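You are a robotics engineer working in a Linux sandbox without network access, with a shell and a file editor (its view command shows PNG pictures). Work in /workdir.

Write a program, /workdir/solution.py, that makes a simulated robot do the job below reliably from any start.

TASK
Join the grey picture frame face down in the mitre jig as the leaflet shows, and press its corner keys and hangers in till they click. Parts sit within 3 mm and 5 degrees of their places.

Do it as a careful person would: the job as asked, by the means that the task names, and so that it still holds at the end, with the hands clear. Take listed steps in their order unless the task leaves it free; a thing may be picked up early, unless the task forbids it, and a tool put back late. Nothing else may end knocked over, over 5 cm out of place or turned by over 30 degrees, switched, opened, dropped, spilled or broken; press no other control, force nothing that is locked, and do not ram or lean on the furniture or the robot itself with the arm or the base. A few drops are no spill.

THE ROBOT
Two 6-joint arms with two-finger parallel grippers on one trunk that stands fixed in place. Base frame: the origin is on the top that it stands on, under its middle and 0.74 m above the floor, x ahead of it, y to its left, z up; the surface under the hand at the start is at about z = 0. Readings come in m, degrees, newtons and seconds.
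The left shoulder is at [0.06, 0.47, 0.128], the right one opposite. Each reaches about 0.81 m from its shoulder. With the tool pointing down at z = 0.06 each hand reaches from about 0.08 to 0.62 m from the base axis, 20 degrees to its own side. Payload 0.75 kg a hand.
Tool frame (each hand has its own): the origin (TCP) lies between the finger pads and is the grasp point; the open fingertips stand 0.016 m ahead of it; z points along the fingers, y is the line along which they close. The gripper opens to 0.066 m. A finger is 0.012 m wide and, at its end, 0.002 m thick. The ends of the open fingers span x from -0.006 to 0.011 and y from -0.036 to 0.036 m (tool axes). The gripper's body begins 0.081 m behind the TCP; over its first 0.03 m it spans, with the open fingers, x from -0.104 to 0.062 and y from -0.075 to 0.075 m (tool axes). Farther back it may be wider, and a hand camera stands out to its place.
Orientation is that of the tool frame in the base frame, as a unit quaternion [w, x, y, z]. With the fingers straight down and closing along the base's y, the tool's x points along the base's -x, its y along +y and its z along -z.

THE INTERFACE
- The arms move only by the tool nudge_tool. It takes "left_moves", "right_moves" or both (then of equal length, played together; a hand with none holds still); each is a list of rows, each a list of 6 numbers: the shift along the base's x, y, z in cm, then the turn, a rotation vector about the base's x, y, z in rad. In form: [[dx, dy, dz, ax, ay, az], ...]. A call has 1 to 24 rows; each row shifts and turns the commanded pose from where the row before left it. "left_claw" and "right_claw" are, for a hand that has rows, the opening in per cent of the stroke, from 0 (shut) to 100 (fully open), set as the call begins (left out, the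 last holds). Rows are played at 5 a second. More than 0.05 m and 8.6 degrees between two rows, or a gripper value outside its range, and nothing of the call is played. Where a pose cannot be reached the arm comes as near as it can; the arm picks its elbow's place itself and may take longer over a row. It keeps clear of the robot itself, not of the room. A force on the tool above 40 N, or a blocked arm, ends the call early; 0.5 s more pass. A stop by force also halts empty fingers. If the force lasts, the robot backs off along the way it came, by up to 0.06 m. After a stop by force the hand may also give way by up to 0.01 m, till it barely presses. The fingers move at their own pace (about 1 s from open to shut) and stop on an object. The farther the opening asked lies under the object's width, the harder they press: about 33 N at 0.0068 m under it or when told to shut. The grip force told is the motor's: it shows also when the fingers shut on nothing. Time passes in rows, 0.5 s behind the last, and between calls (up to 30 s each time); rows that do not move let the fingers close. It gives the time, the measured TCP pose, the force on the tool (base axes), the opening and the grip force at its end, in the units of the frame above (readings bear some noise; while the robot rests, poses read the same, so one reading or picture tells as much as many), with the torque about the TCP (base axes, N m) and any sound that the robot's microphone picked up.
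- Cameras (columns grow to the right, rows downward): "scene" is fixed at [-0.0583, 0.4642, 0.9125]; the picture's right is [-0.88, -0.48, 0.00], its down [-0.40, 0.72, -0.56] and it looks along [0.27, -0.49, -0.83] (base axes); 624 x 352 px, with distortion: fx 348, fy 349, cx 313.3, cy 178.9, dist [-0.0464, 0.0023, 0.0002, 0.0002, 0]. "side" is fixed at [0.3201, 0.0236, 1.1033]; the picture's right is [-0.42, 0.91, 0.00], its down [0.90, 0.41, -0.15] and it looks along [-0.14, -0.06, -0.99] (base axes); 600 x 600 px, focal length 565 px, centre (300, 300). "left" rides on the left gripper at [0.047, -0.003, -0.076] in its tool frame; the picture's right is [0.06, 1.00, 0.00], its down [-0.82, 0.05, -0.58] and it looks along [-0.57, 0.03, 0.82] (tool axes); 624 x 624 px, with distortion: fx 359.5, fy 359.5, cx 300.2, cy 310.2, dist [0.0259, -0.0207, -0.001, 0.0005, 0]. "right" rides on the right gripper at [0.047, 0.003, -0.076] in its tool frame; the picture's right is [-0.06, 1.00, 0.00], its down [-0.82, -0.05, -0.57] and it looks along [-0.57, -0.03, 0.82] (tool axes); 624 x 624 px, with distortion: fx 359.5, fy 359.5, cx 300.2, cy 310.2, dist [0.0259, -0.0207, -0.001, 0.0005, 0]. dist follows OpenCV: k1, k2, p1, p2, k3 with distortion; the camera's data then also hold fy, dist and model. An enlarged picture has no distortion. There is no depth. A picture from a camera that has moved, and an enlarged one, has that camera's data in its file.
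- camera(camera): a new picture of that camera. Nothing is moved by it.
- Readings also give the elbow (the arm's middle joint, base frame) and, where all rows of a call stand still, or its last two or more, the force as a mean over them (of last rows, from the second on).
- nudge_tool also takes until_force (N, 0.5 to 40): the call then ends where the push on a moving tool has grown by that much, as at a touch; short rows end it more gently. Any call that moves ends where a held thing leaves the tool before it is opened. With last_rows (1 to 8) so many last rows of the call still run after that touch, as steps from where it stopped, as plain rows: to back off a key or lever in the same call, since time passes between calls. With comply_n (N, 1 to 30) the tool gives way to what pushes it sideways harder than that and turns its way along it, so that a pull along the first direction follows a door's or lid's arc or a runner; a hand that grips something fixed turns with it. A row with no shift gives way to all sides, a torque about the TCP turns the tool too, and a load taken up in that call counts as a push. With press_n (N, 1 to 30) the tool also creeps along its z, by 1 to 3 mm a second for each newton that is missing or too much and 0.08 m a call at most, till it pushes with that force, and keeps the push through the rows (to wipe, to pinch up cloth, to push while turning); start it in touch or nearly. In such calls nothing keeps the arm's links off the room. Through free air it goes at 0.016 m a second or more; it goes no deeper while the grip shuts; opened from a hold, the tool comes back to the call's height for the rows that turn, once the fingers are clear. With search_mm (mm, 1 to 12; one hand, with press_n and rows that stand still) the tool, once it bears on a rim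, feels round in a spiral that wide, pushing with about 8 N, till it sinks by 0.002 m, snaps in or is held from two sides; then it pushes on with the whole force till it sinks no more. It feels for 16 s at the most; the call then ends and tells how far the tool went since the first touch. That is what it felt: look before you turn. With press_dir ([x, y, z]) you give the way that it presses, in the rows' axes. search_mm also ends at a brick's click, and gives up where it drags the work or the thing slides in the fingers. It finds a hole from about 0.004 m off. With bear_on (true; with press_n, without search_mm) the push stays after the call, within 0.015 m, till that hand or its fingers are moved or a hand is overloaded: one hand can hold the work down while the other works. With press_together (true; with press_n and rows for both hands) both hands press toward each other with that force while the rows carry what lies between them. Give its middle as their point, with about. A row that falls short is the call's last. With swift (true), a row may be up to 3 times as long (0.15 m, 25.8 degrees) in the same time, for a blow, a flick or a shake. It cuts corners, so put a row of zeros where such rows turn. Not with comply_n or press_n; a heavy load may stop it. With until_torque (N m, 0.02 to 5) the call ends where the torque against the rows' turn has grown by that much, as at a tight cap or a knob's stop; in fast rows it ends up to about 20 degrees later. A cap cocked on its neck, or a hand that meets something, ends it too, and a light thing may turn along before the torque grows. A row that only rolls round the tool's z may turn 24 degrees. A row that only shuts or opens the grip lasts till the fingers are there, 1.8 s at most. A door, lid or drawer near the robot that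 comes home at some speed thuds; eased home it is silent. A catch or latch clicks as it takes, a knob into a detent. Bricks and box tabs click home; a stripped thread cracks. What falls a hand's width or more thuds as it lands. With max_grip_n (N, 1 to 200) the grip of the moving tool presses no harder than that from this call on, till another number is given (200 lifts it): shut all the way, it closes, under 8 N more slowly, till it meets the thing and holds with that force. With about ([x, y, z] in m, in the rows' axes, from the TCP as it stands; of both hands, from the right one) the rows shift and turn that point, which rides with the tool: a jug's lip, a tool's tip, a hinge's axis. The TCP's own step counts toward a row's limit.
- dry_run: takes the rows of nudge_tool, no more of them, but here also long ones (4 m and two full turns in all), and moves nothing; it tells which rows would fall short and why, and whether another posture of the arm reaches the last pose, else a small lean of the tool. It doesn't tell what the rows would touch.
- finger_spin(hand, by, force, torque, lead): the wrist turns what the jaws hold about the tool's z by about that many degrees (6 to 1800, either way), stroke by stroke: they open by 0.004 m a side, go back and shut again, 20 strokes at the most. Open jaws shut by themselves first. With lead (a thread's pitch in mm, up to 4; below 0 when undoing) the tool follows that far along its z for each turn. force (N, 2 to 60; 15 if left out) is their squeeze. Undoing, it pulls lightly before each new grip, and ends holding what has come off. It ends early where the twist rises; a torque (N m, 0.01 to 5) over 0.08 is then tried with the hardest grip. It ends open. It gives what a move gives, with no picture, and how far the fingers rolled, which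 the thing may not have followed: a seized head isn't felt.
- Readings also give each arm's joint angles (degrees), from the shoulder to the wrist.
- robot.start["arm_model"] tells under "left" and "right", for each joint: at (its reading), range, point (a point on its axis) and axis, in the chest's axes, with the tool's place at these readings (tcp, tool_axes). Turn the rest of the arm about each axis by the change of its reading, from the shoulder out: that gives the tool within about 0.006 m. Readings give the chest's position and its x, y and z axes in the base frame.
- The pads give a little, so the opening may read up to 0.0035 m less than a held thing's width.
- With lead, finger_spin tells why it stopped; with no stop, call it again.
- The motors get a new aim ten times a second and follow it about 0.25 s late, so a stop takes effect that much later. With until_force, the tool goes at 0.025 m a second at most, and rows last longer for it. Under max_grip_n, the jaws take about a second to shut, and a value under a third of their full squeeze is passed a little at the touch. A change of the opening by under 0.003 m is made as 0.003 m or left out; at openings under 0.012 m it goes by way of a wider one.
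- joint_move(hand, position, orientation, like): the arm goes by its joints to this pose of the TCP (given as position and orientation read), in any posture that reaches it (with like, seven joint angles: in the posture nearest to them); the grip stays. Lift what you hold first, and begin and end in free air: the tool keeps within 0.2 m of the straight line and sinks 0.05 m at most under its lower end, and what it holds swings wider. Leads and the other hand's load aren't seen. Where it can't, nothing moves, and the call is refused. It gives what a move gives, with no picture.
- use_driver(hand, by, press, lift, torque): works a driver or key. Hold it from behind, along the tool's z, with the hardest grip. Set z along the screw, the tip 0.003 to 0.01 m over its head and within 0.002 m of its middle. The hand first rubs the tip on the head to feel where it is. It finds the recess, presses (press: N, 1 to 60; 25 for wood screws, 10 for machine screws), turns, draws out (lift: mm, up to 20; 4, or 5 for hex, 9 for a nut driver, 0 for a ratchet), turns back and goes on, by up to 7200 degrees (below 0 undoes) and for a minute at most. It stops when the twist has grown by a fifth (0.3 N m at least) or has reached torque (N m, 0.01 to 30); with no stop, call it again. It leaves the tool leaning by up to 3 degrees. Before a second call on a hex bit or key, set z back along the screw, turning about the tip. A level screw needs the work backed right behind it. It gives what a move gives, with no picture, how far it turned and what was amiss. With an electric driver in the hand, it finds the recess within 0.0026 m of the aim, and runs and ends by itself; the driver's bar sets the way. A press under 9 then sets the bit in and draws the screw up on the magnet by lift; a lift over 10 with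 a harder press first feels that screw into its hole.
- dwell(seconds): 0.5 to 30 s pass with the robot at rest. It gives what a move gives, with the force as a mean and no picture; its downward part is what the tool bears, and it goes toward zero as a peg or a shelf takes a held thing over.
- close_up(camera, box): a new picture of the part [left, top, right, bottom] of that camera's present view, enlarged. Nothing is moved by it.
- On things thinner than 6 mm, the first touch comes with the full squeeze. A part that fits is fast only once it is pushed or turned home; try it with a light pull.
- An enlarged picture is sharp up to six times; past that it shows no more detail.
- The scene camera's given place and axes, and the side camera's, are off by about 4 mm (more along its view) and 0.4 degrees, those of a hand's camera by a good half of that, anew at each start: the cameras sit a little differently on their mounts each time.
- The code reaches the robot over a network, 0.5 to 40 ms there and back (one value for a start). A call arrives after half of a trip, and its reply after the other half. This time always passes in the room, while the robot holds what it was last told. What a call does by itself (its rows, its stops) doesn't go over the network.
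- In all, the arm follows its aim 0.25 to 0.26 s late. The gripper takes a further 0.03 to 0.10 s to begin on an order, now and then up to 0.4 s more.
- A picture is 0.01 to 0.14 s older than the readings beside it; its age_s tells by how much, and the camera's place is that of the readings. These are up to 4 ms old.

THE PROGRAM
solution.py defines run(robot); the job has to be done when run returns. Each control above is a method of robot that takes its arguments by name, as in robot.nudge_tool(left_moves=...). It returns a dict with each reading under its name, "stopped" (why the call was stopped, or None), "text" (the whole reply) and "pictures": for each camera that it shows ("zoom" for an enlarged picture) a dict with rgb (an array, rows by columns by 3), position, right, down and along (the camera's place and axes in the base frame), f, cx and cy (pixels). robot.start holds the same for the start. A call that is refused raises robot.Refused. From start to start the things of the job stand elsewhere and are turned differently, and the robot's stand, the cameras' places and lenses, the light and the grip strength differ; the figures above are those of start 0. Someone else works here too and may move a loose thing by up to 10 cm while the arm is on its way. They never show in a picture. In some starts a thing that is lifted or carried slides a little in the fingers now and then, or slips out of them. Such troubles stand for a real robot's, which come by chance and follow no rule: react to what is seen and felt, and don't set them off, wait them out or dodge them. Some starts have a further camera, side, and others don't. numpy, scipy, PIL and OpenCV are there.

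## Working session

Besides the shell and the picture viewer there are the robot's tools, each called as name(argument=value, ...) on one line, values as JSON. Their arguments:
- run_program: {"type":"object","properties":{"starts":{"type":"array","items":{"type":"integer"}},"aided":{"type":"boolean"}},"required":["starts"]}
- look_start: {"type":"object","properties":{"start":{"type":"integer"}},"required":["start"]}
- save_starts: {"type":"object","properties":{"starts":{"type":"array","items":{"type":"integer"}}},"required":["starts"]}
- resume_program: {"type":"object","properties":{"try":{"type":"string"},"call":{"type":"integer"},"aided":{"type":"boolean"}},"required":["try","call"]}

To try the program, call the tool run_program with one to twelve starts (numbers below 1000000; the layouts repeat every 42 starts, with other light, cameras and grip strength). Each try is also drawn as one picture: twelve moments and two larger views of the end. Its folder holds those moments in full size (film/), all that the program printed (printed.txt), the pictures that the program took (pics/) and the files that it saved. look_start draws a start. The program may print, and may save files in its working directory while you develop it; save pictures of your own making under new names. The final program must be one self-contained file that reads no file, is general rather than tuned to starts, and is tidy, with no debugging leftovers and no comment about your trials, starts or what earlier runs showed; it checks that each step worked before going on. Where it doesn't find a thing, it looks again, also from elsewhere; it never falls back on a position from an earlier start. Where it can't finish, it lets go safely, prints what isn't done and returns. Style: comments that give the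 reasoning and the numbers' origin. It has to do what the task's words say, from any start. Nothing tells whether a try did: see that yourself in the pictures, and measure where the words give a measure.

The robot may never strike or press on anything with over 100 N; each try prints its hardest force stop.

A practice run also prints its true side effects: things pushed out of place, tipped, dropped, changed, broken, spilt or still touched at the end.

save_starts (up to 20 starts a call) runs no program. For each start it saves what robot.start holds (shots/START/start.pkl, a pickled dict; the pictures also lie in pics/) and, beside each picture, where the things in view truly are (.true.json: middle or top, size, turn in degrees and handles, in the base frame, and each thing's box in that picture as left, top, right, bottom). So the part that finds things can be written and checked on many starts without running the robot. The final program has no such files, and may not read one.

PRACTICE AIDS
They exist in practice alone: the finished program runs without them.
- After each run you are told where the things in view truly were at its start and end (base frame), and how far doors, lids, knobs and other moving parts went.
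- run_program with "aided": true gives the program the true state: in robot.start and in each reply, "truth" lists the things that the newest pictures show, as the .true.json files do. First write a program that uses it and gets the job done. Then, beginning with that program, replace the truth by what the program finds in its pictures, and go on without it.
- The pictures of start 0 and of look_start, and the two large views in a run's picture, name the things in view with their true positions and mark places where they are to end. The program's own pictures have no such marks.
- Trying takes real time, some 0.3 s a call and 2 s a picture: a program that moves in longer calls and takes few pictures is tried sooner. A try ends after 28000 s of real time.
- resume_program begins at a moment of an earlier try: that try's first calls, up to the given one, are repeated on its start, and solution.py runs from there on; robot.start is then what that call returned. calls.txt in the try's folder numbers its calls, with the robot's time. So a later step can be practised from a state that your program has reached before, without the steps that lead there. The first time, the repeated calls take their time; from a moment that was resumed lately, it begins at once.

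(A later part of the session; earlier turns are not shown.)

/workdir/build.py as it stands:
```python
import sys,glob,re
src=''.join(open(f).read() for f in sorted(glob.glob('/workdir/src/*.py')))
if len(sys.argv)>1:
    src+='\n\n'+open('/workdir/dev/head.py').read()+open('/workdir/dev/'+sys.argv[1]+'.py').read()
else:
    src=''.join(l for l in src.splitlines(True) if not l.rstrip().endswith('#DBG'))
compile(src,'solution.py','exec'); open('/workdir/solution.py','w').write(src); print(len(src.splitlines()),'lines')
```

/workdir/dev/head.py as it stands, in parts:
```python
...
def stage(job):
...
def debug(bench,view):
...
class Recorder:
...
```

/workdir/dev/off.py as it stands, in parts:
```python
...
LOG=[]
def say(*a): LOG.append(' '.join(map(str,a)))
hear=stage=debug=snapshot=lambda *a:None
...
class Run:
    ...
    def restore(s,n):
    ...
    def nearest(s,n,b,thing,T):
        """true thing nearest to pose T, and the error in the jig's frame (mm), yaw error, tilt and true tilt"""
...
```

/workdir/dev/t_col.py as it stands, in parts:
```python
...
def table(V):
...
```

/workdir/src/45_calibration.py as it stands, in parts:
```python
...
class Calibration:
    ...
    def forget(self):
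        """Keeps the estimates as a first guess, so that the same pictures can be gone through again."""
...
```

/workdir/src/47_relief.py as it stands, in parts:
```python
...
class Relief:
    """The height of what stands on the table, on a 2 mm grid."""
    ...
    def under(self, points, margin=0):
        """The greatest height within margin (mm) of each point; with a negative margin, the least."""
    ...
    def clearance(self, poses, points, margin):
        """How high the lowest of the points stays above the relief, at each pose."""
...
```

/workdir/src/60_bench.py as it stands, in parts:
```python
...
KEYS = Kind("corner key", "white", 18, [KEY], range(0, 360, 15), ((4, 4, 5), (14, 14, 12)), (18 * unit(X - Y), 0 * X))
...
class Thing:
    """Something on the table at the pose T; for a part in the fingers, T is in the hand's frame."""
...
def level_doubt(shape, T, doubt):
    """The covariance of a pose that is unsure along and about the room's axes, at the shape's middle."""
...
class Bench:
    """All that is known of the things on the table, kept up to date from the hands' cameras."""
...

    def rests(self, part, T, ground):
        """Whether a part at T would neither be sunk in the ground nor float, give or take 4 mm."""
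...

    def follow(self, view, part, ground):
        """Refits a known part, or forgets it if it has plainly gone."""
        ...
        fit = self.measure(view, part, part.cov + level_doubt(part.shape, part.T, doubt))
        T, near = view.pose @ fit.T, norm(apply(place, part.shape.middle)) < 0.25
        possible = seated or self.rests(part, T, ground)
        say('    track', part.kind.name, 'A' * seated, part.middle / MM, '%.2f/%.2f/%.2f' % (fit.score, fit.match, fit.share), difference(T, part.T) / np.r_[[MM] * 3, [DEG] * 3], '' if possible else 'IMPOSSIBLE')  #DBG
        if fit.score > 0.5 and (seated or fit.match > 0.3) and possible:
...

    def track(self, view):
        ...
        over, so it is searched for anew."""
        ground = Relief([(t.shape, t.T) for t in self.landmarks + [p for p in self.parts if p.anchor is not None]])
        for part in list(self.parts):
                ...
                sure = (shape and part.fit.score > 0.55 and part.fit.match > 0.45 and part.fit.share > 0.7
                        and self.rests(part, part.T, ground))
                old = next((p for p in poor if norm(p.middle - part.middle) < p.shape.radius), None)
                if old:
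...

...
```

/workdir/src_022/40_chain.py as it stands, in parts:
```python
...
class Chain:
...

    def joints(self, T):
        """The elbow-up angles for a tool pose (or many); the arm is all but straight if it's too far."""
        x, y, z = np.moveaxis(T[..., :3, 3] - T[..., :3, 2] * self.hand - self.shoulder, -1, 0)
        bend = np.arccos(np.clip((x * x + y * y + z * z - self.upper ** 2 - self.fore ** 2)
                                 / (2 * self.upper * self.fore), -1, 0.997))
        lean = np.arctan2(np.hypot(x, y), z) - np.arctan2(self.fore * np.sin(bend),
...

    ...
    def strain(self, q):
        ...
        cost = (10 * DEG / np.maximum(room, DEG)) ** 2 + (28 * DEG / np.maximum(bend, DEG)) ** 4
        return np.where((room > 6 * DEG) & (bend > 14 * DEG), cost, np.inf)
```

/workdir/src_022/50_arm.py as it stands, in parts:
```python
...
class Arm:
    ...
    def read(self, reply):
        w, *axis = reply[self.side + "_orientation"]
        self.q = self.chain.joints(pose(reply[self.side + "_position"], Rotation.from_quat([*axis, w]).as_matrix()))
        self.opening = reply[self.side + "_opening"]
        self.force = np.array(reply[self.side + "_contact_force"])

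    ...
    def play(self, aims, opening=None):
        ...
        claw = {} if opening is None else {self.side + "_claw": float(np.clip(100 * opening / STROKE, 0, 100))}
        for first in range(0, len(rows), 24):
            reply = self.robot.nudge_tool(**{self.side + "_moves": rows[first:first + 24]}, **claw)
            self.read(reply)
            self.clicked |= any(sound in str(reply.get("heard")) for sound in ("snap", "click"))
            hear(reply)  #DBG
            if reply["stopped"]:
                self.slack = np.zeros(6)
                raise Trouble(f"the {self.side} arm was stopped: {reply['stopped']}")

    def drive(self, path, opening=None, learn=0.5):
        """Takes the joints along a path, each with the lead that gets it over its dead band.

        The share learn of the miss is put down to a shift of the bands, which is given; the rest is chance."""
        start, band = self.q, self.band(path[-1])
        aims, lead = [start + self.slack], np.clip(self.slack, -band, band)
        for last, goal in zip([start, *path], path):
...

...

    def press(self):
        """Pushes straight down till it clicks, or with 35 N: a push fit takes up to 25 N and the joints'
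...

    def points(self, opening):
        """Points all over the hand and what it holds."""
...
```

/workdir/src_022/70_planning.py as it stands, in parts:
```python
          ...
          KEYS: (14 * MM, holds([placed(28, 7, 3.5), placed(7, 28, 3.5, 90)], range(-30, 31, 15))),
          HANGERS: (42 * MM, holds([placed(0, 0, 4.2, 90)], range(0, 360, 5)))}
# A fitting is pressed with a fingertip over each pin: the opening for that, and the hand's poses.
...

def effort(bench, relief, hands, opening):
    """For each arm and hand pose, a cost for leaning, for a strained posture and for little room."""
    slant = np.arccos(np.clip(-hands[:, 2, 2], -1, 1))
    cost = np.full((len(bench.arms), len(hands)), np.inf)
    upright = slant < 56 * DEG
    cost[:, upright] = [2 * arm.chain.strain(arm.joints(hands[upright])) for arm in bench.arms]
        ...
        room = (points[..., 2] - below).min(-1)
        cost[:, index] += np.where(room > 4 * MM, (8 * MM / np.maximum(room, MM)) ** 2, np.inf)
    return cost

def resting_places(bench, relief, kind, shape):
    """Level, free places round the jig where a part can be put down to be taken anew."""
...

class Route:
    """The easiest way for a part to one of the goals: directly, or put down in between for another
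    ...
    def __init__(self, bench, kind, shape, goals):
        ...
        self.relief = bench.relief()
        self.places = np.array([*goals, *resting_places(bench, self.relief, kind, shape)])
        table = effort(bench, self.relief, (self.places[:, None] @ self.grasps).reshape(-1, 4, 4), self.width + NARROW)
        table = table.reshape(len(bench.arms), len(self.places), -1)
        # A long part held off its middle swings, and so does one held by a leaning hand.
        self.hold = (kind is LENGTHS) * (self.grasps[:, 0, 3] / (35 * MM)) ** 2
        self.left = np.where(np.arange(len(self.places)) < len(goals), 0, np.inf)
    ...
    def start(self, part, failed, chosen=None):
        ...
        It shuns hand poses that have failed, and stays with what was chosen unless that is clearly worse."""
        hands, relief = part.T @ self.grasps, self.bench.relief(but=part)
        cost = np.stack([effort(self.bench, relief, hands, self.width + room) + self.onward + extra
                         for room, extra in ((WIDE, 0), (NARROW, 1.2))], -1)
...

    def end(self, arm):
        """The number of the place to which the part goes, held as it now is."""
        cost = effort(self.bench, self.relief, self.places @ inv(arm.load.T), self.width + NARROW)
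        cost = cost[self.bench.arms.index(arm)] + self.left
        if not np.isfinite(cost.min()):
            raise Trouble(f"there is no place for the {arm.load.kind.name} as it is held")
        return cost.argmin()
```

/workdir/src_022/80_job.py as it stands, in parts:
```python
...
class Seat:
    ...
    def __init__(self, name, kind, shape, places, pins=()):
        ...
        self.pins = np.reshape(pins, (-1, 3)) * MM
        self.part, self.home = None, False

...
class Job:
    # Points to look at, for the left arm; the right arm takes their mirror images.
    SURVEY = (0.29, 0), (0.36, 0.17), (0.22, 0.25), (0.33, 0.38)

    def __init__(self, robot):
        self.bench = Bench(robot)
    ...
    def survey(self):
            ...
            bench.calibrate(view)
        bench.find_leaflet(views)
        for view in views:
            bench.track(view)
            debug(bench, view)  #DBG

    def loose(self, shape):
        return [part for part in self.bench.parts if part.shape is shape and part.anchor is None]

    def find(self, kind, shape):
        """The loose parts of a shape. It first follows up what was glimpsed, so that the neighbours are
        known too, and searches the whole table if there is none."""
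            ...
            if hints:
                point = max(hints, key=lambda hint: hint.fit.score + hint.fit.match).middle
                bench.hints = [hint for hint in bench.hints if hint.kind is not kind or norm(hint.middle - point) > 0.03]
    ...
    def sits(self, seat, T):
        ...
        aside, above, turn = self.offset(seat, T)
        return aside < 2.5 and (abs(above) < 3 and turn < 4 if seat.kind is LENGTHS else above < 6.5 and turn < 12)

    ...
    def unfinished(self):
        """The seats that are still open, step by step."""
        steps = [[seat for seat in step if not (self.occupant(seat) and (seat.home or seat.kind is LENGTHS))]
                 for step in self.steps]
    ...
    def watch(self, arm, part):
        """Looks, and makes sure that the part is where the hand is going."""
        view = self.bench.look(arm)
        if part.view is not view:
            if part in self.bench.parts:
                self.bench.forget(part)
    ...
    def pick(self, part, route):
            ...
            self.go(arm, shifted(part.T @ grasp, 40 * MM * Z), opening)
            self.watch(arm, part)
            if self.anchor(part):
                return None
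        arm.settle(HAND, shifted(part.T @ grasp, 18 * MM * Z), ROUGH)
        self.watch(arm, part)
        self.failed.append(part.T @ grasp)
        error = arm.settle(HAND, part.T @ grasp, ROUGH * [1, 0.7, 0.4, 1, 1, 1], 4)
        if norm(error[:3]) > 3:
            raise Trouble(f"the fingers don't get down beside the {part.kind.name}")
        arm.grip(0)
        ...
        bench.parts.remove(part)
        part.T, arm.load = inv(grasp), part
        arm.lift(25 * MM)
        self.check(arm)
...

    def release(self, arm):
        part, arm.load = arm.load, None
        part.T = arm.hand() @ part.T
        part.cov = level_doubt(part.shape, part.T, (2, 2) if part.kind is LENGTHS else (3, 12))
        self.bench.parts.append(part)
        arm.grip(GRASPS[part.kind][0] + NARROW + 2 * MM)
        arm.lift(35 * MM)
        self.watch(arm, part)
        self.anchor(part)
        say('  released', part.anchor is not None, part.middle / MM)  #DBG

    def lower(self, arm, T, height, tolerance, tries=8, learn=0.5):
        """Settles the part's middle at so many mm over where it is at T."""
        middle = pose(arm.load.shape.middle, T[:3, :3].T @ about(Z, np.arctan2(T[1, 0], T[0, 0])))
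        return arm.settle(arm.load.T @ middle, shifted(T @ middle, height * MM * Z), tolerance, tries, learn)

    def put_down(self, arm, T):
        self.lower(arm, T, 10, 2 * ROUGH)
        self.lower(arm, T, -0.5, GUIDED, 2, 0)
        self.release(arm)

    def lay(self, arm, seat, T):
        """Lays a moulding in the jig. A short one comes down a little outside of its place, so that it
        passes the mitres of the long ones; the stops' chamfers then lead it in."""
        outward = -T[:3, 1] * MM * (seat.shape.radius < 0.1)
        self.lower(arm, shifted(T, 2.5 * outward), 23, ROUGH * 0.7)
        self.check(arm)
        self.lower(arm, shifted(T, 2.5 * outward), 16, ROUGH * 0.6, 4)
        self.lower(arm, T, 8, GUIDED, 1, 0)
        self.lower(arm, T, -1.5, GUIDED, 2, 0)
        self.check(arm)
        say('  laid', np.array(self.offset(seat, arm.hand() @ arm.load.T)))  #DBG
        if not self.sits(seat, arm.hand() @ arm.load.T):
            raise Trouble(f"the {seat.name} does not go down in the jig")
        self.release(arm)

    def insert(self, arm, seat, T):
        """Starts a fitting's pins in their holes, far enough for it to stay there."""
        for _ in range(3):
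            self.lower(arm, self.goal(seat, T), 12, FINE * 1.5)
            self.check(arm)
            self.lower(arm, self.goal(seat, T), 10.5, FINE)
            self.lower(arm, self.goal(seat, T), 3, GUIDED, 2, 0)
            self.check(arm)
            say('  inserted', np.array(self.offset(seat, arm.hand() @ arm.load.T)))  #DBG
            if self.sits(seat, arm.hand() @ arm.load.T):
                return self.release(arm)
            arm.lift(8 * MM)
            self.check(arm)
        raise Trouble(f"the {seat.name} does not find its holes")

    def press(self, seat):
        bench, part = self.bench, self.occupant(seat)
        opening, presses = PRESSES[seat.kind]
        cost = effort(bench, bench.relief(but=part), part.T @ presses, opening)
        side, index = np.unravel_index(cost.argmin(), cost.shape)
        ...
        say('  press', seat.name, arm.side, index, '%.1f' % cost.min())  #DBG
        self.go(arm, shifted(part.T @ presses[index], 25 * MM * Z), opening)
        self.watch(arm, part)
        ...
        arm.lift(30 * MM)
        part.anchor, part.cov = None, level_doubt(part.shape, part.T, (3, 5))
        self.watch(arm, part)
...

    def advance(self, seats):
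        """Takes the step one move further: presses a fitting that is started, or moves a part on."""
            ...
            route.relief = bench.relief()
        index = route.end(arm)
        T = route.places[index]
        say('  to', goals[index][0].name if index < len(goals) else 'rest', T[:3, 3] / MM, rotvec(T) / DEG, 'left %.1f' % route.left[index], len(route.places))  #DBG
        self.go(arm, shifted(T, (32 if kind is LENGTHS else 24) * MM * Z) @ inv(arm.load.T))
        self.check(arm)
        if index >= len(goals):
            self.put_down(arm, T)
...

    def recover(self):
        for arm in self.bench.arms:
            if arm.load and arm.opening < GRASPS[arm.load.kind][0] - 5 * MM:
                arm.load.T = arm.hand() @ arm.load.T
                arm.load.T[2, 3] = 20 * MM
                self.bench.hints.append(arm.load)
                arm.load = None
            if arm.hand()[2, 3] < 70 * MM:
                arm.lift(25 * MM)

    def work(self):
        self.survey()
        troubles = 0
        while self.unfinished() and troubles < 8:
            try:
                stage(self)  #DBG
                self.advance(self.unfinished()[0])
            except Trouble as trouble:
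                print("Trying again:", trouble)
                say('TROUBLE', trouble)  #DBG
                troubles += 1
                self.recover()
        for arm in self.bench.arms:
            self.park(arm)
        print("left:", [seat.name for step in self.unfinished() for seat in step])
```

```bash
cd /workdir; cat > dev/ed.py <<'E'
def sub(f,a,b,cnt=1):
    s=open('/workdir/src/'+f).read(); assert s.count(a)>=1,(f,a); assert cnt==0 or s.count(a)==cnt,(f,a,s.count(a)); open('/workdir/src/'+f,'w').write(s.replace(a,b))
def between(f,a,b,new):
    s=open('/workdir/src/'+f).read(); i=s.index(a); j=s.index(b,i) if b else len(s); open('/workdir/src/'+f,'w').write(s[:i]+new+s[j:])
E
cd dev; python - <<'E'
from ed import *
sub('40_chain.py','''        """The elbow-up angles for a tool pose (or many); the arm is all but straight if it's too far."""''',
'''        """The elbow-up angles for a tool pose (or many). Where that is too far, the elbow stays bent by
        least degrees: once straight, it may fold the wrong way."""''')
sub('40_chain.py','def joints(self, T):','def joints(self, T, least=16):')
sub('40_chain.py','-1, 0.997))','-1, np.cos(least * DEG)))')
sub('40_chain.py','(bend > 14 * DEG)','(bend > 19 * DEG)')
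sub('50_arm.py','''        self.q = self.chain.joints(pose(reply[self.side + "_position"], Rotation.from_quat([*axis, w]).as_matrix()))
''','''        tool = pose(reply[self.side + "_position"], Rotation.from_quat([*axis, w]).as_matrix())
        self.q = self.chain.joints(tool, least=2)
        if abs(abs(reply[self.side + "_joint angles"][3]) - self.q[2] / DEG) > 4: say('  ELBOW', reply[self.side + "_joint angles"], self.q / DEG)  #DBG
''')
between('50_arm.py','        for first in range(0, len(rows), 24):','    def drive(','''        for first in range(0, len(rows), 24):
            stopped = self.nudge(rows[first:first + 24], **claw)
            if stopped:
                raise Trouble(f"the {self.side} arm was {stopped}")

    def nudge(self, rows, **options):
        reply = self.robot.nudge_tool(**{self.side + "_moves": rows}, **options)
        self.read(reply)
        self.clicked |= any(sound in str(reply.get("heard")) for sound in ("snap", "click"))
        hear(reply)  #DBG
        if reply["stopped"]:
            self.slack = np.zeros(6)
        return reply["stopped"]

''')
between('50_arm.py','    def press(self):','    def points(','''    def seek(self):
        """Feels in a 4 mm spiral for the holes under the part that is held, then pushes it in with 22 N,
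        which with the joints' friction stays short of the stop at 40 N."""
        start = self.hand()  #DBG
        self.nudge([[0.0] * 6] * 4, press_n=22, search_mm=4, press_dir=[0, 0, -1])
        self.slack = np.zeros(6)
        say('  seek', (self.hand() - start)[:3, 3] / MM, self.force, self.clicked)  #DBG

    def press(self):
        """Pushes straight down till it has clicked and lies firm, or with 35 N: a push fit takes up to 25 N
        and the joints' friction the rest. The soft arm adds 1 to 3 N for each mm that its aim goes lower.

        Tells whether the full force was reached."""
        self.clicked, start = False, self.hand()
        self.drive([self.joints(shifted(start, -3 * MM * Z))], learn=0)
        aim = self.q + self.slack
        down = self.joints(shifted(self.hand(), -3 * MM * Z)) - self.joints(self.hand())
        try:
            while self.force[2] < (20 if self.clicked else 35) and (start - self.hand())[2, 3] < 16 * MM:
                self.play([aim, aim := aim + down])
                say('      press', (self.hand() - start)[:3, 3] / MM, self.force, self.clicked)  #DBG
                if norm(aim - self.q) > 20 * norm(down):
                    break
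        except Trouble:
            return True
        firm = self.force[2] >= 35
        self.play([aim, self.q])
        self.slack = np.zeros(6)
        return firm

''')

# ---- planning
sub('70_planning.py','placed(0, 0, 4.2, 90)','placed(0, 0, 4.6, 90)')
sub('70_planning.py','''def effort(bench, relief, hands, opening):
    """For each arm and hand pose, a cost for leaning, for a strained posture and for little room."""''',
'''def effort(bench, relief, hands, opening, strict=True):
    """For each arm and hand pose, a cost for leaning, for a strained posture and for little room.

    Plans are made within strict limits, so that they still work out if the grip is a little off."""''')
sub('70_planning.py','upright = slant < 56 * DEG','upright = slant < (56 if strict else 70) * DEG')
sub('70_planning.py','np.where(room > 4 * MM, (8 * MM / np.maximum(room, MM)) ** 2, np.inf)','np.where(room > (4 if strict else 0) * MM, (8 * MM / np.maximum(room, 3 * MM)) ** 2, np.inf)')
between('70_planning.py','def resting_places(','class Route','''def resting_places(bench, relief, shape, attitudes):
    """Level, free places round the jig where a part can be put down to be taken anew."""
    spots = apply(bench.jig.T, np.multiply(box(range(-160, 81, 40), range(-340, 341, 40), [0]), MM))
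    for R, yaw in itertools.product(attitudes, range(0, 360, 30)):
        corners = (shape.corners - shape.middle) @ R.T
        x, y = (np.linspace(-half, half, 2 + int(half / (4 * MM))) for half in abs(corners).max(0)[:2] + 10 * MM)
        heights = relief.under(spots[:, None] + np.array(box(x, y, [0])) @ about(Z, yaw * DEG).T, 4)
        level = np.ptp(heights, axis=1) < 0.5 * MM
        R = about(Z, yaw * DEG) @ R
        yield from pose(spots[level] + np.outer(heights[level, 0] - corners[:, 2].min(), Z) - R @ shape.middle, R)


''')
sub('70_planning.py','''        self.places = np.array([*goals, *resting_places(bench, self.relief, kind, shape)])
''','''        rests = about(X, np.radians([90, -90])) if kind is HANGERS else kind.attitudes[:1]
        self.goals, self.places = len(goals), np.array([*goals, *resting_places(bench, self.relief, shape, rests)])
''')
sub('70_planning.py','''        # A long part held off its middle swings, and so does one held by a leaning hand.
''','''        # The pins of a hanger are best seen from the side, with the camera leaning down.
        table[:, :len(goals)] += (kind is HANGERS) * np.clip(0.5 + 2 * self.grasps[:, 2, 0], 0, 1.2)
        # A long part held off its middle swings.
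''')
sub('70_planning.py','''        hands, relief = part.T @ self.grasps, self.bench.relief(but=part)
''','''        relief = self.bench.relief(but=part)
        # A part that seems sunk in the table has been measured too low.
        sunk = np.clip(-relief.clearance(part.T, part.body, -4), 0, 3 * MM)
        hands = shifted(part.T, sunk * Z) @ self.grasps
''')
between('70_planning.py','    def end(self, arm):',None,'''    def end(self, arm):
        """Where the part goes, held as it now is: the goal's number (or None) and the pose.

        If it can't be put down in any of the planned ways, it is put down as it hangs from an upright hand."""
        side, load = self.bench.arms.index(arm), arm.load
        hanging = np.array(list(resting_places(self.bench, self.relief, load.shape, [DOWN @ load.T[:3, :3]])))
        places = np.array([*self.places, *hanging])
        cost = effort(self.bench, self.relief, places @ inv(load.T), self.width + NARROW, strict=False)[side]
        cost += np.r_[np.minimum(self.left, 30), np.full(len(hanging), 40)] - 3 * (np.arange(len(places)) < self.goals)
        if not np.isfinite(cost.min()):
            raise Trouble(f"there is no place for the {load.kind.name} as it is held")
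        return cost.argmin() if cost.argmin() < self.goals else None, places[cost.argmin()]
''')

# ---- the job
sub('80_job.py','self.part, self.home = None, False','self.part = None')
sub('80_job.py','key=lambda hint: hint.fit.score + hint.fit.match','key=lambda hint: hint.fit.quality')
sub('80_job.py','''        bench.find_leaflet(views)
        for view in views:
            bench.track(view)
            debug(bench, view)  #DBG
''','''        bench.find_leaflet(views)
        for view in views:
            bench.track(view)
            debug(bench, view)  #DBG
        for x, y in itertools.product((0.3, 0.22), (0.05, -0.25, 0.3, -0.1, -0.4, 0.45)):
            if len(bench.landmarks) < 3:
                bench.look(self.face(np.array([x, y, 0]), 0.4))
        if not bench.jig:
            raise Trouble("the jig can't be found")
''')
sub('80_job.py','''        return aside < 2.5 and (abs(above) < 3 and turn < 4 if seat.kind is LENGTHS else above < 6.5 and turn < 12)''',
'''        return aside < 3 and (abs(above) < 3 and turn < 4 if seat.kind is LENGTHS else above < 7 and turn < 16)''')
sub('80_job.py','''        steps = [[seat for seat in step if not (self.occupant(seat) and (seat.home or seat.kind is LENGTHS))]''',
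'''        steps = [[seat for seat in step if not (self.occupant(seat) and (seat.part.home or seat.kind is LENGTHS))]''')
sub('80_job.py','''        arm.settle(HAND, shifted(part.T @ grasp, 18 * MM * Z), ROUGH)
        self.watch(arm, part)
''','''        arm.settle(HAND, shifted(part.T @ grasp, 18 * MM * Z), ROUGH)
        self.watch(arm, part)
        way = difference(shifted(part.T @ grasp, 18 * MM * Z), arm.hand())
        if norm(way[:3]) > 12 * MM or norm(way[3:]) > 15 * DEG:
            raise Trouble(f"the {part.kind.name} does not lie as it seemed")
''')
sub('80_job.py','''        part.T, arm.load = inv(grasp), part
''','''        # The jaws centre the part and square it up; otherwise it stays as it lay.
        part.T, arm.load = inv(grasp @ motion(difference(arm.hand(), part.T @ grasp) * [1, 0, 1, 0, 1, 0])), part
''')
between('80_job.py','    def release(self, arm):','    def lower(','''    def release(self, arm):
        part, arm.load = arm.load, None
        part.T = arm.hand() @ part.T
        part.cov = level_doubt(part.shape, part.T, (2, 2) if part.kind is LENGTHS else (3, 12))
        self.bench.parts.append(part)
        arm.grip(GRASPS[part.kind][0] + NARROW + 2 * MM)
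        arm.lift(35 * MM)
        return part

    def inspect(self, arm, part):
        """Looks at a part that has just been let go of."""
        self.watch(arm, part)
        self.anchor(part)
        say('  released', part.anchor is not None, part.middle / MM)  #DBG

    def confirm(self, arm, seat, part, firm=False):
        """Looks at a fitting that has been pushed. After a click it has only to be seen there; one that
        had clicked unnoticed stays silent, but then it lies flat after the full force."""
        part.anchor, part.cov = None, level_doubt(part.shape, part.T, (2, 5))
        view = self.bench.look(arm)
        goal = self.goal(seat, part.T)
        home = Thing(part.kind, part.shape, goal)
        home.anchor = inv(self.bench.jig.T) @ goal
        others, self.bench.parts = self.bench.parts, [p for p in self.bench.parts if p.kind is not part.kind
                                                      or norm(p.middle - home.middle) > p.shape.radius]
        home.fit = self.bench.measure(view, home, level_doubt(home.shape, goal, ((1.2, 1.2, 0.6), 1)))
        aside, above, turn = self.offset(seat, view.pose @ home.fit.T)
        say('  confirm', seat.name, arm.clicked, firm, '%.2f/%.2f' % (home.fit.score, home.fit.match), np.array([aside, above, turn]), part.view is view, np.array(self.offset(seat, part.T)), '%.2f' % part.fit.score)  #DBG
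        if home.fit.score > 0.35 if arm.clicked else firm and home.fit.score > 0.6 and above < 1:
            home.home, home.view, seat.part = True, view, home
            self.bench.parts.append(home)
            return
        self.bench.parts = others
        if part.view is not view or not self.anchor(part):
            if part in others and part.view is not view:
                self.bench.forget(part)
            raise Trouble(f"the {seat.name} is not in its holes")

''')
sub('80_job.py','''        self.lower(arm, T, -0.5, GUIDED, 2, 0)
        self.release(arm)''','''        self.lower(arm, T, -0.5, GUIDED, 2, 0)
        self.inspect(arm, self.release(arm))''')
sub('80_job.py','''does not go down in the jig")
        self.release(arm)''','''does not go down in the jig")
        self.inspect(arm, self.release(arm))''')
between('80_job.py','    def insert(','    def press(','''    def insert(self, arm, seat, T):
        """Brings a fitting's pins over their holes by eye, and feels them in. One that is started but
        hasn't clicked is left for the fingertips: lifting it would draw the mouldings up."""
        for _ in range(3):
            self.lower(arm, self.goal(seat, T), 12, FINE * 1.5)
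            self.check(arm)
            self.lower(arm, self.goal(seat, T), 10.5, FINE, 5)
            arm.clicked = False
            self.lower(arm, self.goal(seat, T), 6, GUIDED, 1, 0)
            arm.seek()
            self.check(arm)
            say('  inserted', np.array(self.offset(seat, arm.hand() @ arm.load.T)))  #DBG
            if arm.clicked or self.sits(seat, arm.hand() @ arm.load.T):
                return self.confirm(arm, seat, self.release(arm))
            arm.lift(8 * MM)
            self.check(arm)
        raise Trouble(f"the {seat.name} does not find its holes")

''')
between('80_job.py','        part.anchor, part.cov = None, level_doubt(part.shape, part.T, (3, 5))','    def advance(','''        self.confirm(arm, seat, part, firm)
        if not seat.part.home:
            raise Trouble(f"the {seat.name} did not click")

''')
sub('80_job.py','cost = effort(bench, bench.relief(but=part), part.T @ presses, opening)','cost = effort(bench, bench.relief(but=part), self.goal(seat, part.T) @ presses, opening)')
sub('80_job.py','self.go(arm, shifted(part.T @ presses[index], 25 * MM * Z), opening)','self.go(arm, shifted(self.goal(seat, part.T) @ presses[index], 30 * MM * Z), opening)')
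sub('80_job.py','''        self.watch(arm, part)
        above = self.offset(seat, part.T)[1]
''','''        bench.look(arm)
        above = max(self.offset(seat, part.T)[1], 3)
''')
between('80_job.py','        index = route.end(arm)','        self.go(arm, shifted(T, (32','''        index, T = route.end(arm)
        say('  to', 'rest' if index is None else goals[index][0].name, T[:3, 3] / MM, rotvec(T) / DEG, 'hand z', (T @ inv(arm.load.T))[:3, 2], 'x %.1f' % (T @ inv(arm.load.T))[2, 0])  #DBG
''')
sub('80_job.py','if index >= len(goals):','if index is None:')
between('80_job.py','    def recover(self):',None,'''    def recover(self):
        """Notes what has slipped out of the fingers, and gets the hands up into free air."""
        for arm in self.bench.arms:
            if arm.load and arm.opening < GRASPS[arm.load.kind][0] - 5 * MM:
                arm.load.T = arm.hand() @ arm.load.T
                arm.load.T[2, 3] = 20 * MM
                self.bench.hints.append(arm.load)
                arm.load = None
            if arm.hand()[2, 3] < 55 * MM:
                arm.lift(25 * MM)

    def attempt(self, action, *arguments):
        try:
            action(*arguments)
            return True
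        except (Trouble, self.bench.robot.Refused) as trouble:
            print("Setback:", trouble)
            say('TROUBLE', trouble)  #DBG
            return False

    def work(self):
        """Goes on for as long as the number of open seats falls every so often."""
        if not any(self.attempt(self.survey) or not self.attempt(self.recover) for _ in range(2)) or not self.bench.jig:
            return
        fewest, limit = np.inf, 0
        while (steps := self.unfinished()) and self.bench.looks <= limit:
            if sum(map(len, steps)) < fewest:
                fewest, limit = sum(map(len, steps)), self.bench.looks + self.PATIENCE
            stage(self)  #DBG
            if not self.attempt(self.advance, steps[0]):
                limit -= 4
                self.attempt(self.recover)

    def set_aside(self, arm):
        route = Route(self.bench, arm.load.kind, arm.load.shape, [])
        T = route.end(arm)[1]
        self.go(arm, shifted(T, 32 * MM * Z) @ inv(arm.load.T))
        self.put_down(arm, T)

    def finish(self):
        """Lets go of what is still held, takes the hands clear, and tells what isn't done."""
        for arm in self.bench.arms:
            if arm.load:
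                self.attempt(self.set_aside, arm)
        for arm in self.bench.arms:
            self.attempt(self.park, arm) or self.attempt(self.park, arm)
        left = [seat.name for step in self.unfinished() for seat in step]
        print("Not done: " + ", ".join(left) if left else "The frame is joined; all keys and hangers are in.")


def run(robot):
    job = Job(robot)
    job.work()
    job.finish()
''')
sub('80_job.py','''        fewest, limit = np.inf, 0
''','''        fewest, limit = np.inf, np.inf
''')
sub('80_job.py','''(0.33, 0.38)
''','''(0.33, 0.38)
    PATIENCE = 110  # looks without progress before giving up; a part takes about ten
''')
E
cat > e_job.py <<'E'
_run=run
def run(robot):
    try: _run(Recorder(robot))
    except Exception: say(_tb.format_exc()); print(_tb.format_exc()[-600:])
E
python - <<'E'
from off import *
g=GRASPS[HANGERS][1]
for k in (0,1,12,13,132,133): print(k,g[k][:3,2],g[k][2,0])
E
cat t_disc.py | head -40
```

```text
0 [ 0.0  0.0 -1.0] 0.0
1 [ 0.0  0.0 -1.0] 0.0
12 [-0.0 -0.5 -0.9] 0.49999999999999994
13 [-0.0 -0.5 -0.9] -0.49999999999999994
132 [ 0.0  0.5 -0.9] -0.5000000000000004
133 [ 0.0  0.5 -0.9] 0.5000000000000004
from dbg import *
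import log,sys,time
VERB=False
def say(*a):
    if VERB: print(*a)
exec(source(60)); np.set_printoptions(precision=1,suppress=True,linewidth=190,floatmode='fixed',sign=' ')
class R: pass
def load(d):
    L=log.load(d); r=R(); r.start=L[0][2]; B=Bench(r); V=[]
    for a in B.arms:
        S=[]
        for name,kw,x in L[1:]:
            if name!='camera': a.read(x)
            elif kw['camera']==a.side: S.append((x,a.q,a.opening))
        def mk(x,q,o): a.q,a.opening=q,o; v=a.view(x['pictures'][a.side]); v.truth=x['truth']; return v
        a.table=table_tones([mk(*s) for s in S[:4]]); a.find_fingers([s[0]['pictures'][a.side] for s in S[:4]])
        V.append([mk(*s) for s in S])
    W=V[0][:4]+V[1][:4]
    for v in W: B.calibrate(v); B.find_landmarks(v)
    B.calibration.forget()
    for v in W: B.calibrate(v)
    B.find_leaflet(W)
    return L,V,B,W
def report(B,truth):
    out=[]; used=set(); off=np.r_[B.landmarks[0].T[:2,3]-[t for t in truth if t['name']=='mitre jig'][0]['centre'][:2],0]
    for t in truth:
        kind=KEYS if t['name']=='corner key' else HANGERS if 'hanger' in t['name'] else LENGTHS if t['name'].endswith('moulding') else None
        if not kind: continue
        P=[p for p in B.parts if p.kind is kind]; p=min(P,key=lambda p:norm(p.middle-t['centre']),default=None)
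        if p is None or norm(p.middle-t['centre'])>.02: out.append('MISSING %s %s'%(t['name'],t['centre'])); continue
        used.add(p); e=(p.middle-t['centre']-off)/MM; tilt=np.degrees(np.arccos(p.T[2,2])); yaw=(np.degrees(np.arctan2(p.T[1,0],p.T[0,0]))-t['yaw']+180)%360-180
        if kind is HANGERS: yaw=(yaw+90)%180-90
        bad=norm(e)>8 or abs(tilt-t['tilt'])>12 or abs(yaw)>6 or kind is LENGTHS and not any(n==t['name'] and m is p.shape for n,m,_ in MOULDINGS)
        if bad or VERB: out.append('%s %s e %s tilt %.0f/%.0f dyaw %.0f'%('BAD' if bad else '',t['name'],e,tilt,t['tilt'],yaw))
    out+=['EXTRA %s %s'%(p.kind.name,p.middle/MM) for p in B.parts if p not in used]
    return out
def alltruth(V):
    T=[]
    for v in V:
        for t in v.truth:
```

```bash
cd /workdir; python build.py && python build.py e_job; cd dev; cat > t_look.py <<'E'
from off import *
import sys,time
r=Run(sys.argv[1]); ns=sorted(r.snaps); sel=ns[::int(sys.argv[2])]; t0=time.time()
for n in sel:
    b,arm=r.restore(n); LOG.clear(); b.look(arm)
    for l in LOG:
        if any(w in l for w in('FORGET','REFOUND','IMPOSS')) or l.startswith('    landmark') and l.split()[4]!='0': print(n,l[:150])
print(len(sel),(time.time()-t0)/len(sel))
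E
timeout 500 python t_look.py 022_start3 3
```

```text
1699 lines
1787 lines
21     track corner key  [ 199.6 -341.5   13.3] 0.83/0.00/0.25 [-4.9 -3.9 -2.4  0.2 -0.4 -0.7] IMPOSSIBLE
93     track moulding  [290.5  24.8  23.9] 0.83/0.73/0.83 [ 0.1  0.2 -0.2  0.1  0.1  0.1] IMPOSSIBLE
93   FORGET moulding [290.5  24.8  23.9] 0.83/0.73/0.83 False
116     landmark board 0.81 147 1 [-4.2  3.9 -1.5  0.1  0.4 -0.1]
150   REFOUND corner key [-1.5 -2.5 -2.0  3.2  7.0 -0.8] 1.28 1.62
235     track hanger  [ 416.9 -362.2    5.6] 0.78/0.83/0.44 [-0.5  1.2  0.1  0.2  1.2 -1.5] IMPOSSIBLE
258     track hanger  [ 419.2 -362.3    5.5] 0.99/0.95/0.10 [-2.0 -7.1  2.2  0.0 -0.2 -2.2] IMPOSSIBLE
352     landmark board 0.76 407 1 [-1.4 -3.4 -0.1 -0.1 -0.1 -0.2]
363     landmark board 0.74 72 1 [ 1.4 -5.2 -3.6 -0.1 -0.1  0.2]
384     track hanger  [ 414.2 -364.4    2.6] 0.73/0.73/0.57 [-0.5  0.4  0.2  0.4  0.4 -2.4] IMPOSSIBLE
384     track hanger  [101.2 -46.0  -8.2] 0.79/0.83/1.00 [-0.6 -1.2 -2.5 -0.5  1.8 -0.9] IMPOSSIBLE
404     track hanger  [101.2 -44.5 -10.7] 0.64/0.67/0.69 [-0.4  4.8 12.0  2.6  1.3 -0.9] IMPOSSIBLE
404   FORGET hanger [101.2 -44.5 -10.7] 0.64/0.67/0.69 False
429     landmark board 0.78 153 1 [-0.2 -3.5 -2.5  0.0 -0.0  0.1]
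514     track hanger  [ 90.1 -55.7  -1.0] 0.71/0.80/1.00 [ 6.8 -2.8 -2.4 -1.7 -2.5  2.4] IMPOSSIBLE
45 0.5508269574907091
```

```bash
cd /workdir/dev; cat > t_rest.py <<'E'
from off import *
import sys
r=Run(sys.argv[1])
for n in map(int,sys.argv[2:]):
    b,arm=r.restore(n); old=Bench.rests
    def rests(s,part,T,g):
        ok=old(s,part,T,g)
        if not ok:
            P=apply(T,part.body); h=(P[:,2]-g.under(P,-4))/MM; u=r.nearest(n,b,part,T)
            print(n,part.kind.name,apply(T,part.shape.middle)/MM,'sunk pct',np.percentile(h,[0,10,25]),'float %.1f'%(g.clearance(T,part.shape.points,4)/MM),u and (u[0]['centre'],u[0]['tilt'],u[1],u[3]))
        return ok
    Bench.rests=rests; b.look(arm); Bench.rests=old
E
python t_rest.py 022_start3 21 93 235 258 384 404 514
```

```text
21 corner key [ 205.6 -339.6   11.2] sunk pct [-5.3 -5.2  2.8] float -14.5 ([0.202, -0.342, 0.017], 0, array([ 4.8,  3.5, -5.8]), np.float64(0.27140657274210045))
93 moulding [290.5  24.6  23.6] sunk pct [-8.0 -0.5 -0.1] float -20.8 ([0.289, 0.026, 0.024], 0, array([ 0.3, -0.3, -0.4]), np.float64(0.42734247567574063))
235 hanger [ 416.7 -361.6    6.7] sunk pct [-4.3 -4.2 -3.7] float -4.3 ([0.41, -0.36, 0.011], 90, array([ 8.2, -1.1, -4.3]), np.float64(90.04547521799846))
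258 hanger [ 416.6 -361.1   -1.6] sunk pct [-12.5 -12.4 -12.4] float -12.5 ([0.41, -0.36, 0.011], 90, array([  7.8,  -0.4, -12.6]), np.float64(89.98559890718685))
384 hanger [ 413.9 -363.9    3.0] sunk pct [-8.0 -7.9 -7.7] float -8.0 ([0.408, -0.364, 0.011], 90, array([ 7.7,  1.4, -8.0]), np.float64(90.0481887613002))
384 hanger [101.2 -44.6 -10.6] sunk pct [-16.0 -13.0 -10.8] float -18.1 ([0.15, -0.065, 0.119], 83, array([ -49.6,   19.1, -129.6]), np.float64(52.18016163746113))
404 hanger [ 98.4 -50.4   0.4] sunk pct [-5.5 -2.1 -0.2] float -7.1 ([0.15, -0.065, 0.119], 83, array([ -51.9,   13.3, -118.6]), np.float64(55.33387465556538))
514 hanger [ 83.0 -54.6   1.8] sunk pct [-6.8 -6.7 -6.6] float -6.8 ([0.15, -0.065, 0.119], 83, array([ -67.4,    9.0, -117.2]), np.float64(179.70062181824787))
```

```bash
cd /workdir/dev; python - <<'E'
from ed import *
between('60_bench.py','    def rests(self','    def follow(','''    def put_on(self, ground, view, part, fit):
        """Moves a fitting's fit along the line of sight until it rests on the ground. Its distance, told by
        its size, is unsure by 2 per cent, the ground's height by 1.5 mm. Tells whether it can rest there."""
        if part.kind is LENGTHS:
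            return True
        sight, shares = apply(fit.T, part.shape.middle), np.linspace(-0.06, 0.06, 31)
        places = view.pose @ shifted(fit.T, np.outer(shares, sight))
        gaps = (np.minimum(ground.clearance(places, part.body, -4), 0)
                + np.maximum(ground.clearance(places, part.shape.points, 4), 0))
        best = np.argmin((shares / 0.02) ** 2 + np.minimum((gaps / (1.5 * MM)) ** 2, 12))
        fit.slide = shares[best]  #DBG
        along = np.r_[0.01 * sight @ fit.T[:3, :3], 0, 0, 0]
        fit.T, fit.cov = inv(view.pose) @ places[best], fit.cov + np.outer(along, along)
        # It may lie partly on another fitting.
        crowded = any(p.kind is not LENGTHS and p is not part and 8 * MM < norm(p.middle - part.middle) < 45 * MM
                      for p in self.parts)
        return -4 * MM < gaps[best] < (12 if crowded else 4) * MM

''')
sub('60_bench.py','''        T, near = view.pose @ fit.T, norm(apply(place, part.shape.middle)) < 0.25
        possible = seated or self.rests(part, T, ground)
''','''        possible = seated or self.put_on(ground, view, part, fit)
        T, near = view.pose @ fit.T, norm(apply(place, part.shape.middle)) < 0.25
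''')
sub('60_bench.py','''ground = Relief([(t.shape, t.T) for t in self.landmarks + [p for p in self.parts if p.anchor is not None]])''',
'''ground = Relief([(t.shape, t.T) for t in self.landmarks + self.parts if t.kind not in (KEYS, HANGERS) or t.home])''')
sub('60_bench.py','''                        and self.rests(part, part.T, ground))
''','''                        and self.put_on(ground, view, part, part.fit))
                part.T, part.cov = view.pose @ part.fit.T, part.fit.cov
''')
E
cat > t_z.py <<'E'
from off import *
import sys
out={}
for name in sys.argv[1:]:
  r=Run(name)
  for n in sorted(r.snaps)[::2]:
    b,arm=r.restore(n); 
    for p in b.parts:
        if p.anchor is not None and p.kind is not LENGTHS: p.home=True
    v=b.look(arm)
    for p in b.parts:
        if p.view is v and p.anchor is None and p.kind is not LENGTHS and p.fit.share>0.6:
            u=r.nearest(n,b,p,p.T); d=norm(p.middle-v.pose[:3,3])
            if u and norm(u[1])<15: out.setdefault((p.kind.name,d>0.2),[]).append([*u[1],getattr(p.fit,'slide',0)*100,d*100])
for k,a in out.items(): a=np.array(a); print(k,len(a),'mean',a.mean(0),'sd',a.std(0))
E
timeout 550 python t_z.py 022_start3 022_start0 022_start1
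```

```text
('corner key', np.True_) 23 mean [ 0.2 -0.1  0.3 -0.2 38.5] sd [ 0.8  2.7  1.9  0.5 11.9]
('hanger', np.True_) 12 mean [ 1.0  0.1 -0.5 -1.2 34.2] sd [ 1.1  1.9  0.6  0.8 13.3]
('corner key', np.False_) 39 mean [ 0.1 -0.3 -0.2 -0.3 13.9] sd [0.5 0.4 1.3 0.9 1.6]
('hanger', np.False_) 44 mean [ 0.1 -0.1 -1.6 -0.6 13.8] sd [1.3 0.8 2.9 0.7 1.6]
```

```bash
cd /workdir; python build.py e_job
```

```text
1800 lines
```

run_program(starts=[4,5,6,7], aided=true)

```text
start 4: the program ran to its end; ended at 507 s after 341 calls; force stops 0; side effects: none; picture: runs/025_start4/film.png
truly, at the start (base frame, m): plain long moulding middle [0.289, 0.227, 0.016], turned 0.0 degrees; plain short moulding middle [0.264, 0.414, 0.01], turned 0.0 degrees; drilled long moulding middle [0.289, 0.287, 0.016], turned 0.0 degrees; drilled short moulding middle [0.289, 0.167, 0.016], turned 0.0 degrees; corner key middle [0.182, -0.267, 0.009], turned 40.0 degrees; corner key middle [0.425, -0.341, 0.015], turned 104.0 degrees; corner key middle [0.331, -0.245, 0.017], turned -93.0 degrees; corner key middle [0.216, -0.394, 0.012], turned 80.0 degrees; bridge hanger middle [0.357, -0.41, 0.009], turned 151.0 degrees; bridge hanger middle [0.314, -0.398, 0.009], turned -68.0 degrees; mitre jig middle [0.29, -0.03, 0.014], turned -90.0 degrees; fittings board middle [0.321, -0.302, 0.009], turned -93.0 degrees; joining leaflet middle [0.562, 0.052, 0.133], turned -90.0 degrees; moulding board middle [0.289, 0.257, 0.003], turned -90.0 degrees; lantern plinth middle [0.588, -0.493, 0.012], turned -70.0 degrees
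truly, at the end (base frame, m): plain long moulding middle [0.214, -0.03, 0.024], turned -90.0 degrees; plain short moulding middle [0.29, -0.136, 0.024], turned 0.0 degrees; drilled long moulding middle [0.366, -0.029, 0.024], turned 90.0 degrees; drilled short moulding middle [0.29, 0.076, 0.024], turned -180.0 degrees; corner key middle [0.357, -0.126, 0.034], turned 91.0 degrees; corner key middle [0.356, 0.067, 0.034], turned 180.0 degrees; corner key middle [0.224, -0.126, 0.034], turned 0.0 degrees; corner key middle [0.223, 0.067, 0.034], turned -91.0 degrees; bridge hanger middle [0.369, -0.029, 0.035], turned 90.0 degrees; bridge hanger middle [0.29, 0.079, 0.035], turned 180.0 degrees; fittings board middle [0.319, -0.303, 0.009], turned -93.0 degrees; moulding board middle [0.289, 0.257, 0.003], turned -90.0 degrees; lantern plinth middle [0.588, -0.493, 0.012], turned -70.0 degrees
Setback: the drilled long moulding does not go down in the jig
The frame is joined; all keys and hangers are in.

start 5: the program ran to its end; ended at 564 s after 363 calls; force stops 0; side effects: none; picture: runs/025_start5/film.png
truly, at the start (base frame, m): plain long moulding middle [0.251, 0.19, 0.016], turned 178.0 degrees; plain short moulding middle [0.322, 0.33, 0.016], turned 1.0 degrees; drilled long moulding middle [0.324, 0.27, 0.016], turned 1.0 degrees; drilled short moulding middle [0.289, 0.133, 0.016], turned -5.0 degrees; corner key middle [0.286, -0.465, 0.009], turned -142.0 degrees; corner key middle [0.37, -0.476, 0.012], turned -61.0 degrees; corner key middle [0.212, -0.413, 0.017], turned 174.0 degrees; corner key middle [0.439, -0.382, 0.009], turned -9.0 degrees; bridge hanger middle [0.405, -0.262, 0.011], turned -57.0 degrees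; bridge hanger middle [0.248, -0.351, 0.011], turned -171.0 degrees; fittings board middle [0.31, -0.36, 0.009], turned -90.0 degrees; lantern plinth middle [0.57, -0.553, 0.012], turned -112.0 degrees; moulding board middle [0.325, 0.24, 0.003], turned -89.0 degrees; joining leaflet middle [0.587, -0.098, 0.133], turned -90.0 degrees; mitre jig middle [0.29, -0.08, 0.014], turned -90.0 degrees
truly, at the end (base frame, m): plain long moulding middle [0.214, -0.08, 0.024], turned -90.0 degrees; plain short moulding middle [0.29, -0.186, 0.024], turned 0.0 degrees; drilled long moulding middle [0.367, -0.081, 0.024], turned 90.0 degrees; drilled short moulding middle [0.291, 0.026, 0.024], turned -180.0 degrees; corner key middle [0.357, -0.177, 0.034], turned 90.0 degrees; corner key middle [0.224, 0.016, 0.034], turned -91.0 degrees; corner key middle [0.224, -0.177, 0.035], turned 0.0 degrees; corner key middle [0.357, 0.016, 0.034], turned -179.0 degrees; bridge hanger middle [0.291, 0.029, 0.035], turned 0.0 degrees; bridge hanger middle [0.37, -0.081, 0.035], turned 92.0 degrees; fittings board middle [0.31, -0.36, 0.009], turned -90.0 degrees; moulding board middle [0.325, 0.24, 0.003], turned -89.0 degrees; lantern plinth middle [0.57, -0.553, 0.012], turned -112.0 degrees
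The frame is joined; all keys and hangers are in.

start 6: the program ran to its end; ended at 655 s after 404 calls; force stops 0; side effects: none; picture: runs/025_start6/film.png
truly, at the start (base frame, m): plain long moulding middle [0.305, 0.263, 0.016], turned -7.0 degrees; plain short moulding middle [0.324, 0.408, 0.016], turned -3.0 degrees; drilled long moulding middle [0.312, 0.322, 0.016], turned -7.0 degrees; drilled short moulding middle [0.297, 0.203, 0.016], turned -7.0 degrees; corner key middle [0.45, -0.237, 0.009], turned 46.0 degrees; corner key middle [0.403, -0.42, 0.012], turned -46.0 degrees; corner key middle [0.238, -0.303, 0.016], turned -82.0 degrees; corner key middle [0.393, -0.31, 0.015], turned -115.0 degrees; bridge hanger middle [0.323, -0.204, 0.009], turned -25.0 degrees; bridge hanger middle [0.254, -0.41, 0.009], turned -47.0 degrees; mitre jig middle [0.29, -0.03, 0.014], turned -90.0 degrees; fittings board middle [0.31, -0.31, 0.009], turned -90.0 degrees; moulding board middle [0.309, 0.292, 0.003], turned -97.0 degrees; joining leaflet middle [0.575, -0.03, 0.133], turned -90.0 degrees
truly, at the end (base frame, m): plain long moulding middle [0.214, -0.03, 0.024], turned -90.0 degrees; plain short moulding middle [0.291, -0.136, 0.024], turned 0.0 degrees; drilled long moulding middle [0.367, -0.031, 0.024], turned 90.0 degrees; drilled short moulding middle [0.291, 0.076, 0.024], turned -180.0 degrees; corner key middle [0.357, -0.127, 0.034], turned 91.0 degrees; corner key middle [0.357, 0.066, 0.034], turned 179.0 degrees; corner key middle [0.224, -0.127, 0.035], turned 1.0 degrees; corner key middle [0.224, 0.066, 0.034], turned -89.0 degrees; bridge hanger middle [0.322, -0.205, 0.009], turned -25.0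 degrees; bridge hanger middle [0.254, -0.411, 0.009], turned -46.0 degrees; fittings board middle [0.31, -0.311, 0.009], turned -90.0 degrees; moulding board middle [0.308, 0.292, 0.003], turned -97.0 degrees; lantern plinth middle [0.561, -0.534, 0.012], turned -98.0 degrees
Setback: the corner key is not where it was
Setback: the hanger does not lie as it seemed
Setback: the hanger does not lie as it seemed
Setback: the hanger does not lie as it seemed
Setback: the hanger does not lie as it seemed
Setback: the hanger does not lie as it seemed
Setback: the hanger does not lie as it seemed
Setback: the hanger does not lie as it seemed
Setback: the hanger does not lie as it seemed
Setback: the hanger does not lie as it seemed
Setback: the hanger does not lie as it seemed
Setback: the hanger does not lie as it seemed
Setback: the hanger does not lie as it seemed
Setback: the hanger does not lie as it seemed
Setback: the hanger does not lie as it seemed
Setback: the hanger does not lie as it seemed
Setback: the hanger does not lie as it seemed
Setback: the hanger does not lie as it seemed
Setback: the hanger does not lie as it seemed
Not done: far hanger, left hanger

start 7: the program ran to its end; ended at 564 s after 365 calls; force stops 0; side effects: none; picture: runs/025_start7/film.png
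truly, at the start (base frame, m): plain long moulding middle [0.315, 0.177, 0.016], turned 0.0 degrees; plain short moulding middle [0.283, 0.324, 0.016], turned 17.0 degrees; drilled long moulding middle [0.315, 0.237, 0.016], turned 0.0 degrees; drilled short moulding middle [0.315, 0.117, 0.016], turned 0.0 degrees; corner key middle [0.182, -0.271, 0.009], turned 117.0 degrees; corner key middle [0.429, -0.467, 0.009], turned -113.0 degrees; corner key middle [0.306, -0.307, 0.017], turned -92.0 degrees; corner key middle [0.43, -0.311, 0.009], turned -88.0 degrees; bridge hanger middle [0.379, -0.313, 0.018], turned -92.0 degrees; bridge hanger middle [0.421, -0.406, 0.009], turned -11.0 degrees; mitre jig middle [0.29, -0.08, 0.014], turned -90.0 degrees; joining leaflet middle [0.569, -0.034, 0.133], turned -92.0 degrees; moulding board middle [0.315, 0.207, 0.003], turned -90.0 degrees; fittings board middle [0.296, -0.364, 0.009], turned -92.0 degrees
truly, at the end (base frame, m): plain long moulding middle [0.214, -0.08, 0.024], turned -90.0 degrees; plain short moulding middle [0.291, -0.186, 0.024], turned 0.0 degrees; drilled long moulding middle [0.367, -0.08, 0.024], turned 90.0 degrees; drilled short moulding middle [0.291, 0.026, 0.024], turned -180.0 degrees; corner key middle [0.224, 0.017, 0.034], turned -91.0 degrees; corner key middle [0.357, 0.016, 0.034], turned 179.0 degrees; corner key middle [0.357, -0.176, 0.034], turned 91.0 degrees; corner key middle [0.224, -0.177, 0.034], turned 1.0 degrees; bridge hanger middle [0.37, -0.08, 0.035], turned -90.0 degrees; bridge hanger middle [0.291, 0.029, 0.035], turned -178.0 degrees; fittings board middle [0.295, -0.365, 0.009], turned -92.0 degrees; lantern plinth middle [0.554, -0.557, 0.012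], turned -67.0 degrees; moulding board middle [0.315, 0.206, 0.003], turned -90.0 degrees
Setback: the plain long moulding does not go down in the jig
The frame is joined; all keys and hangers are in.
```

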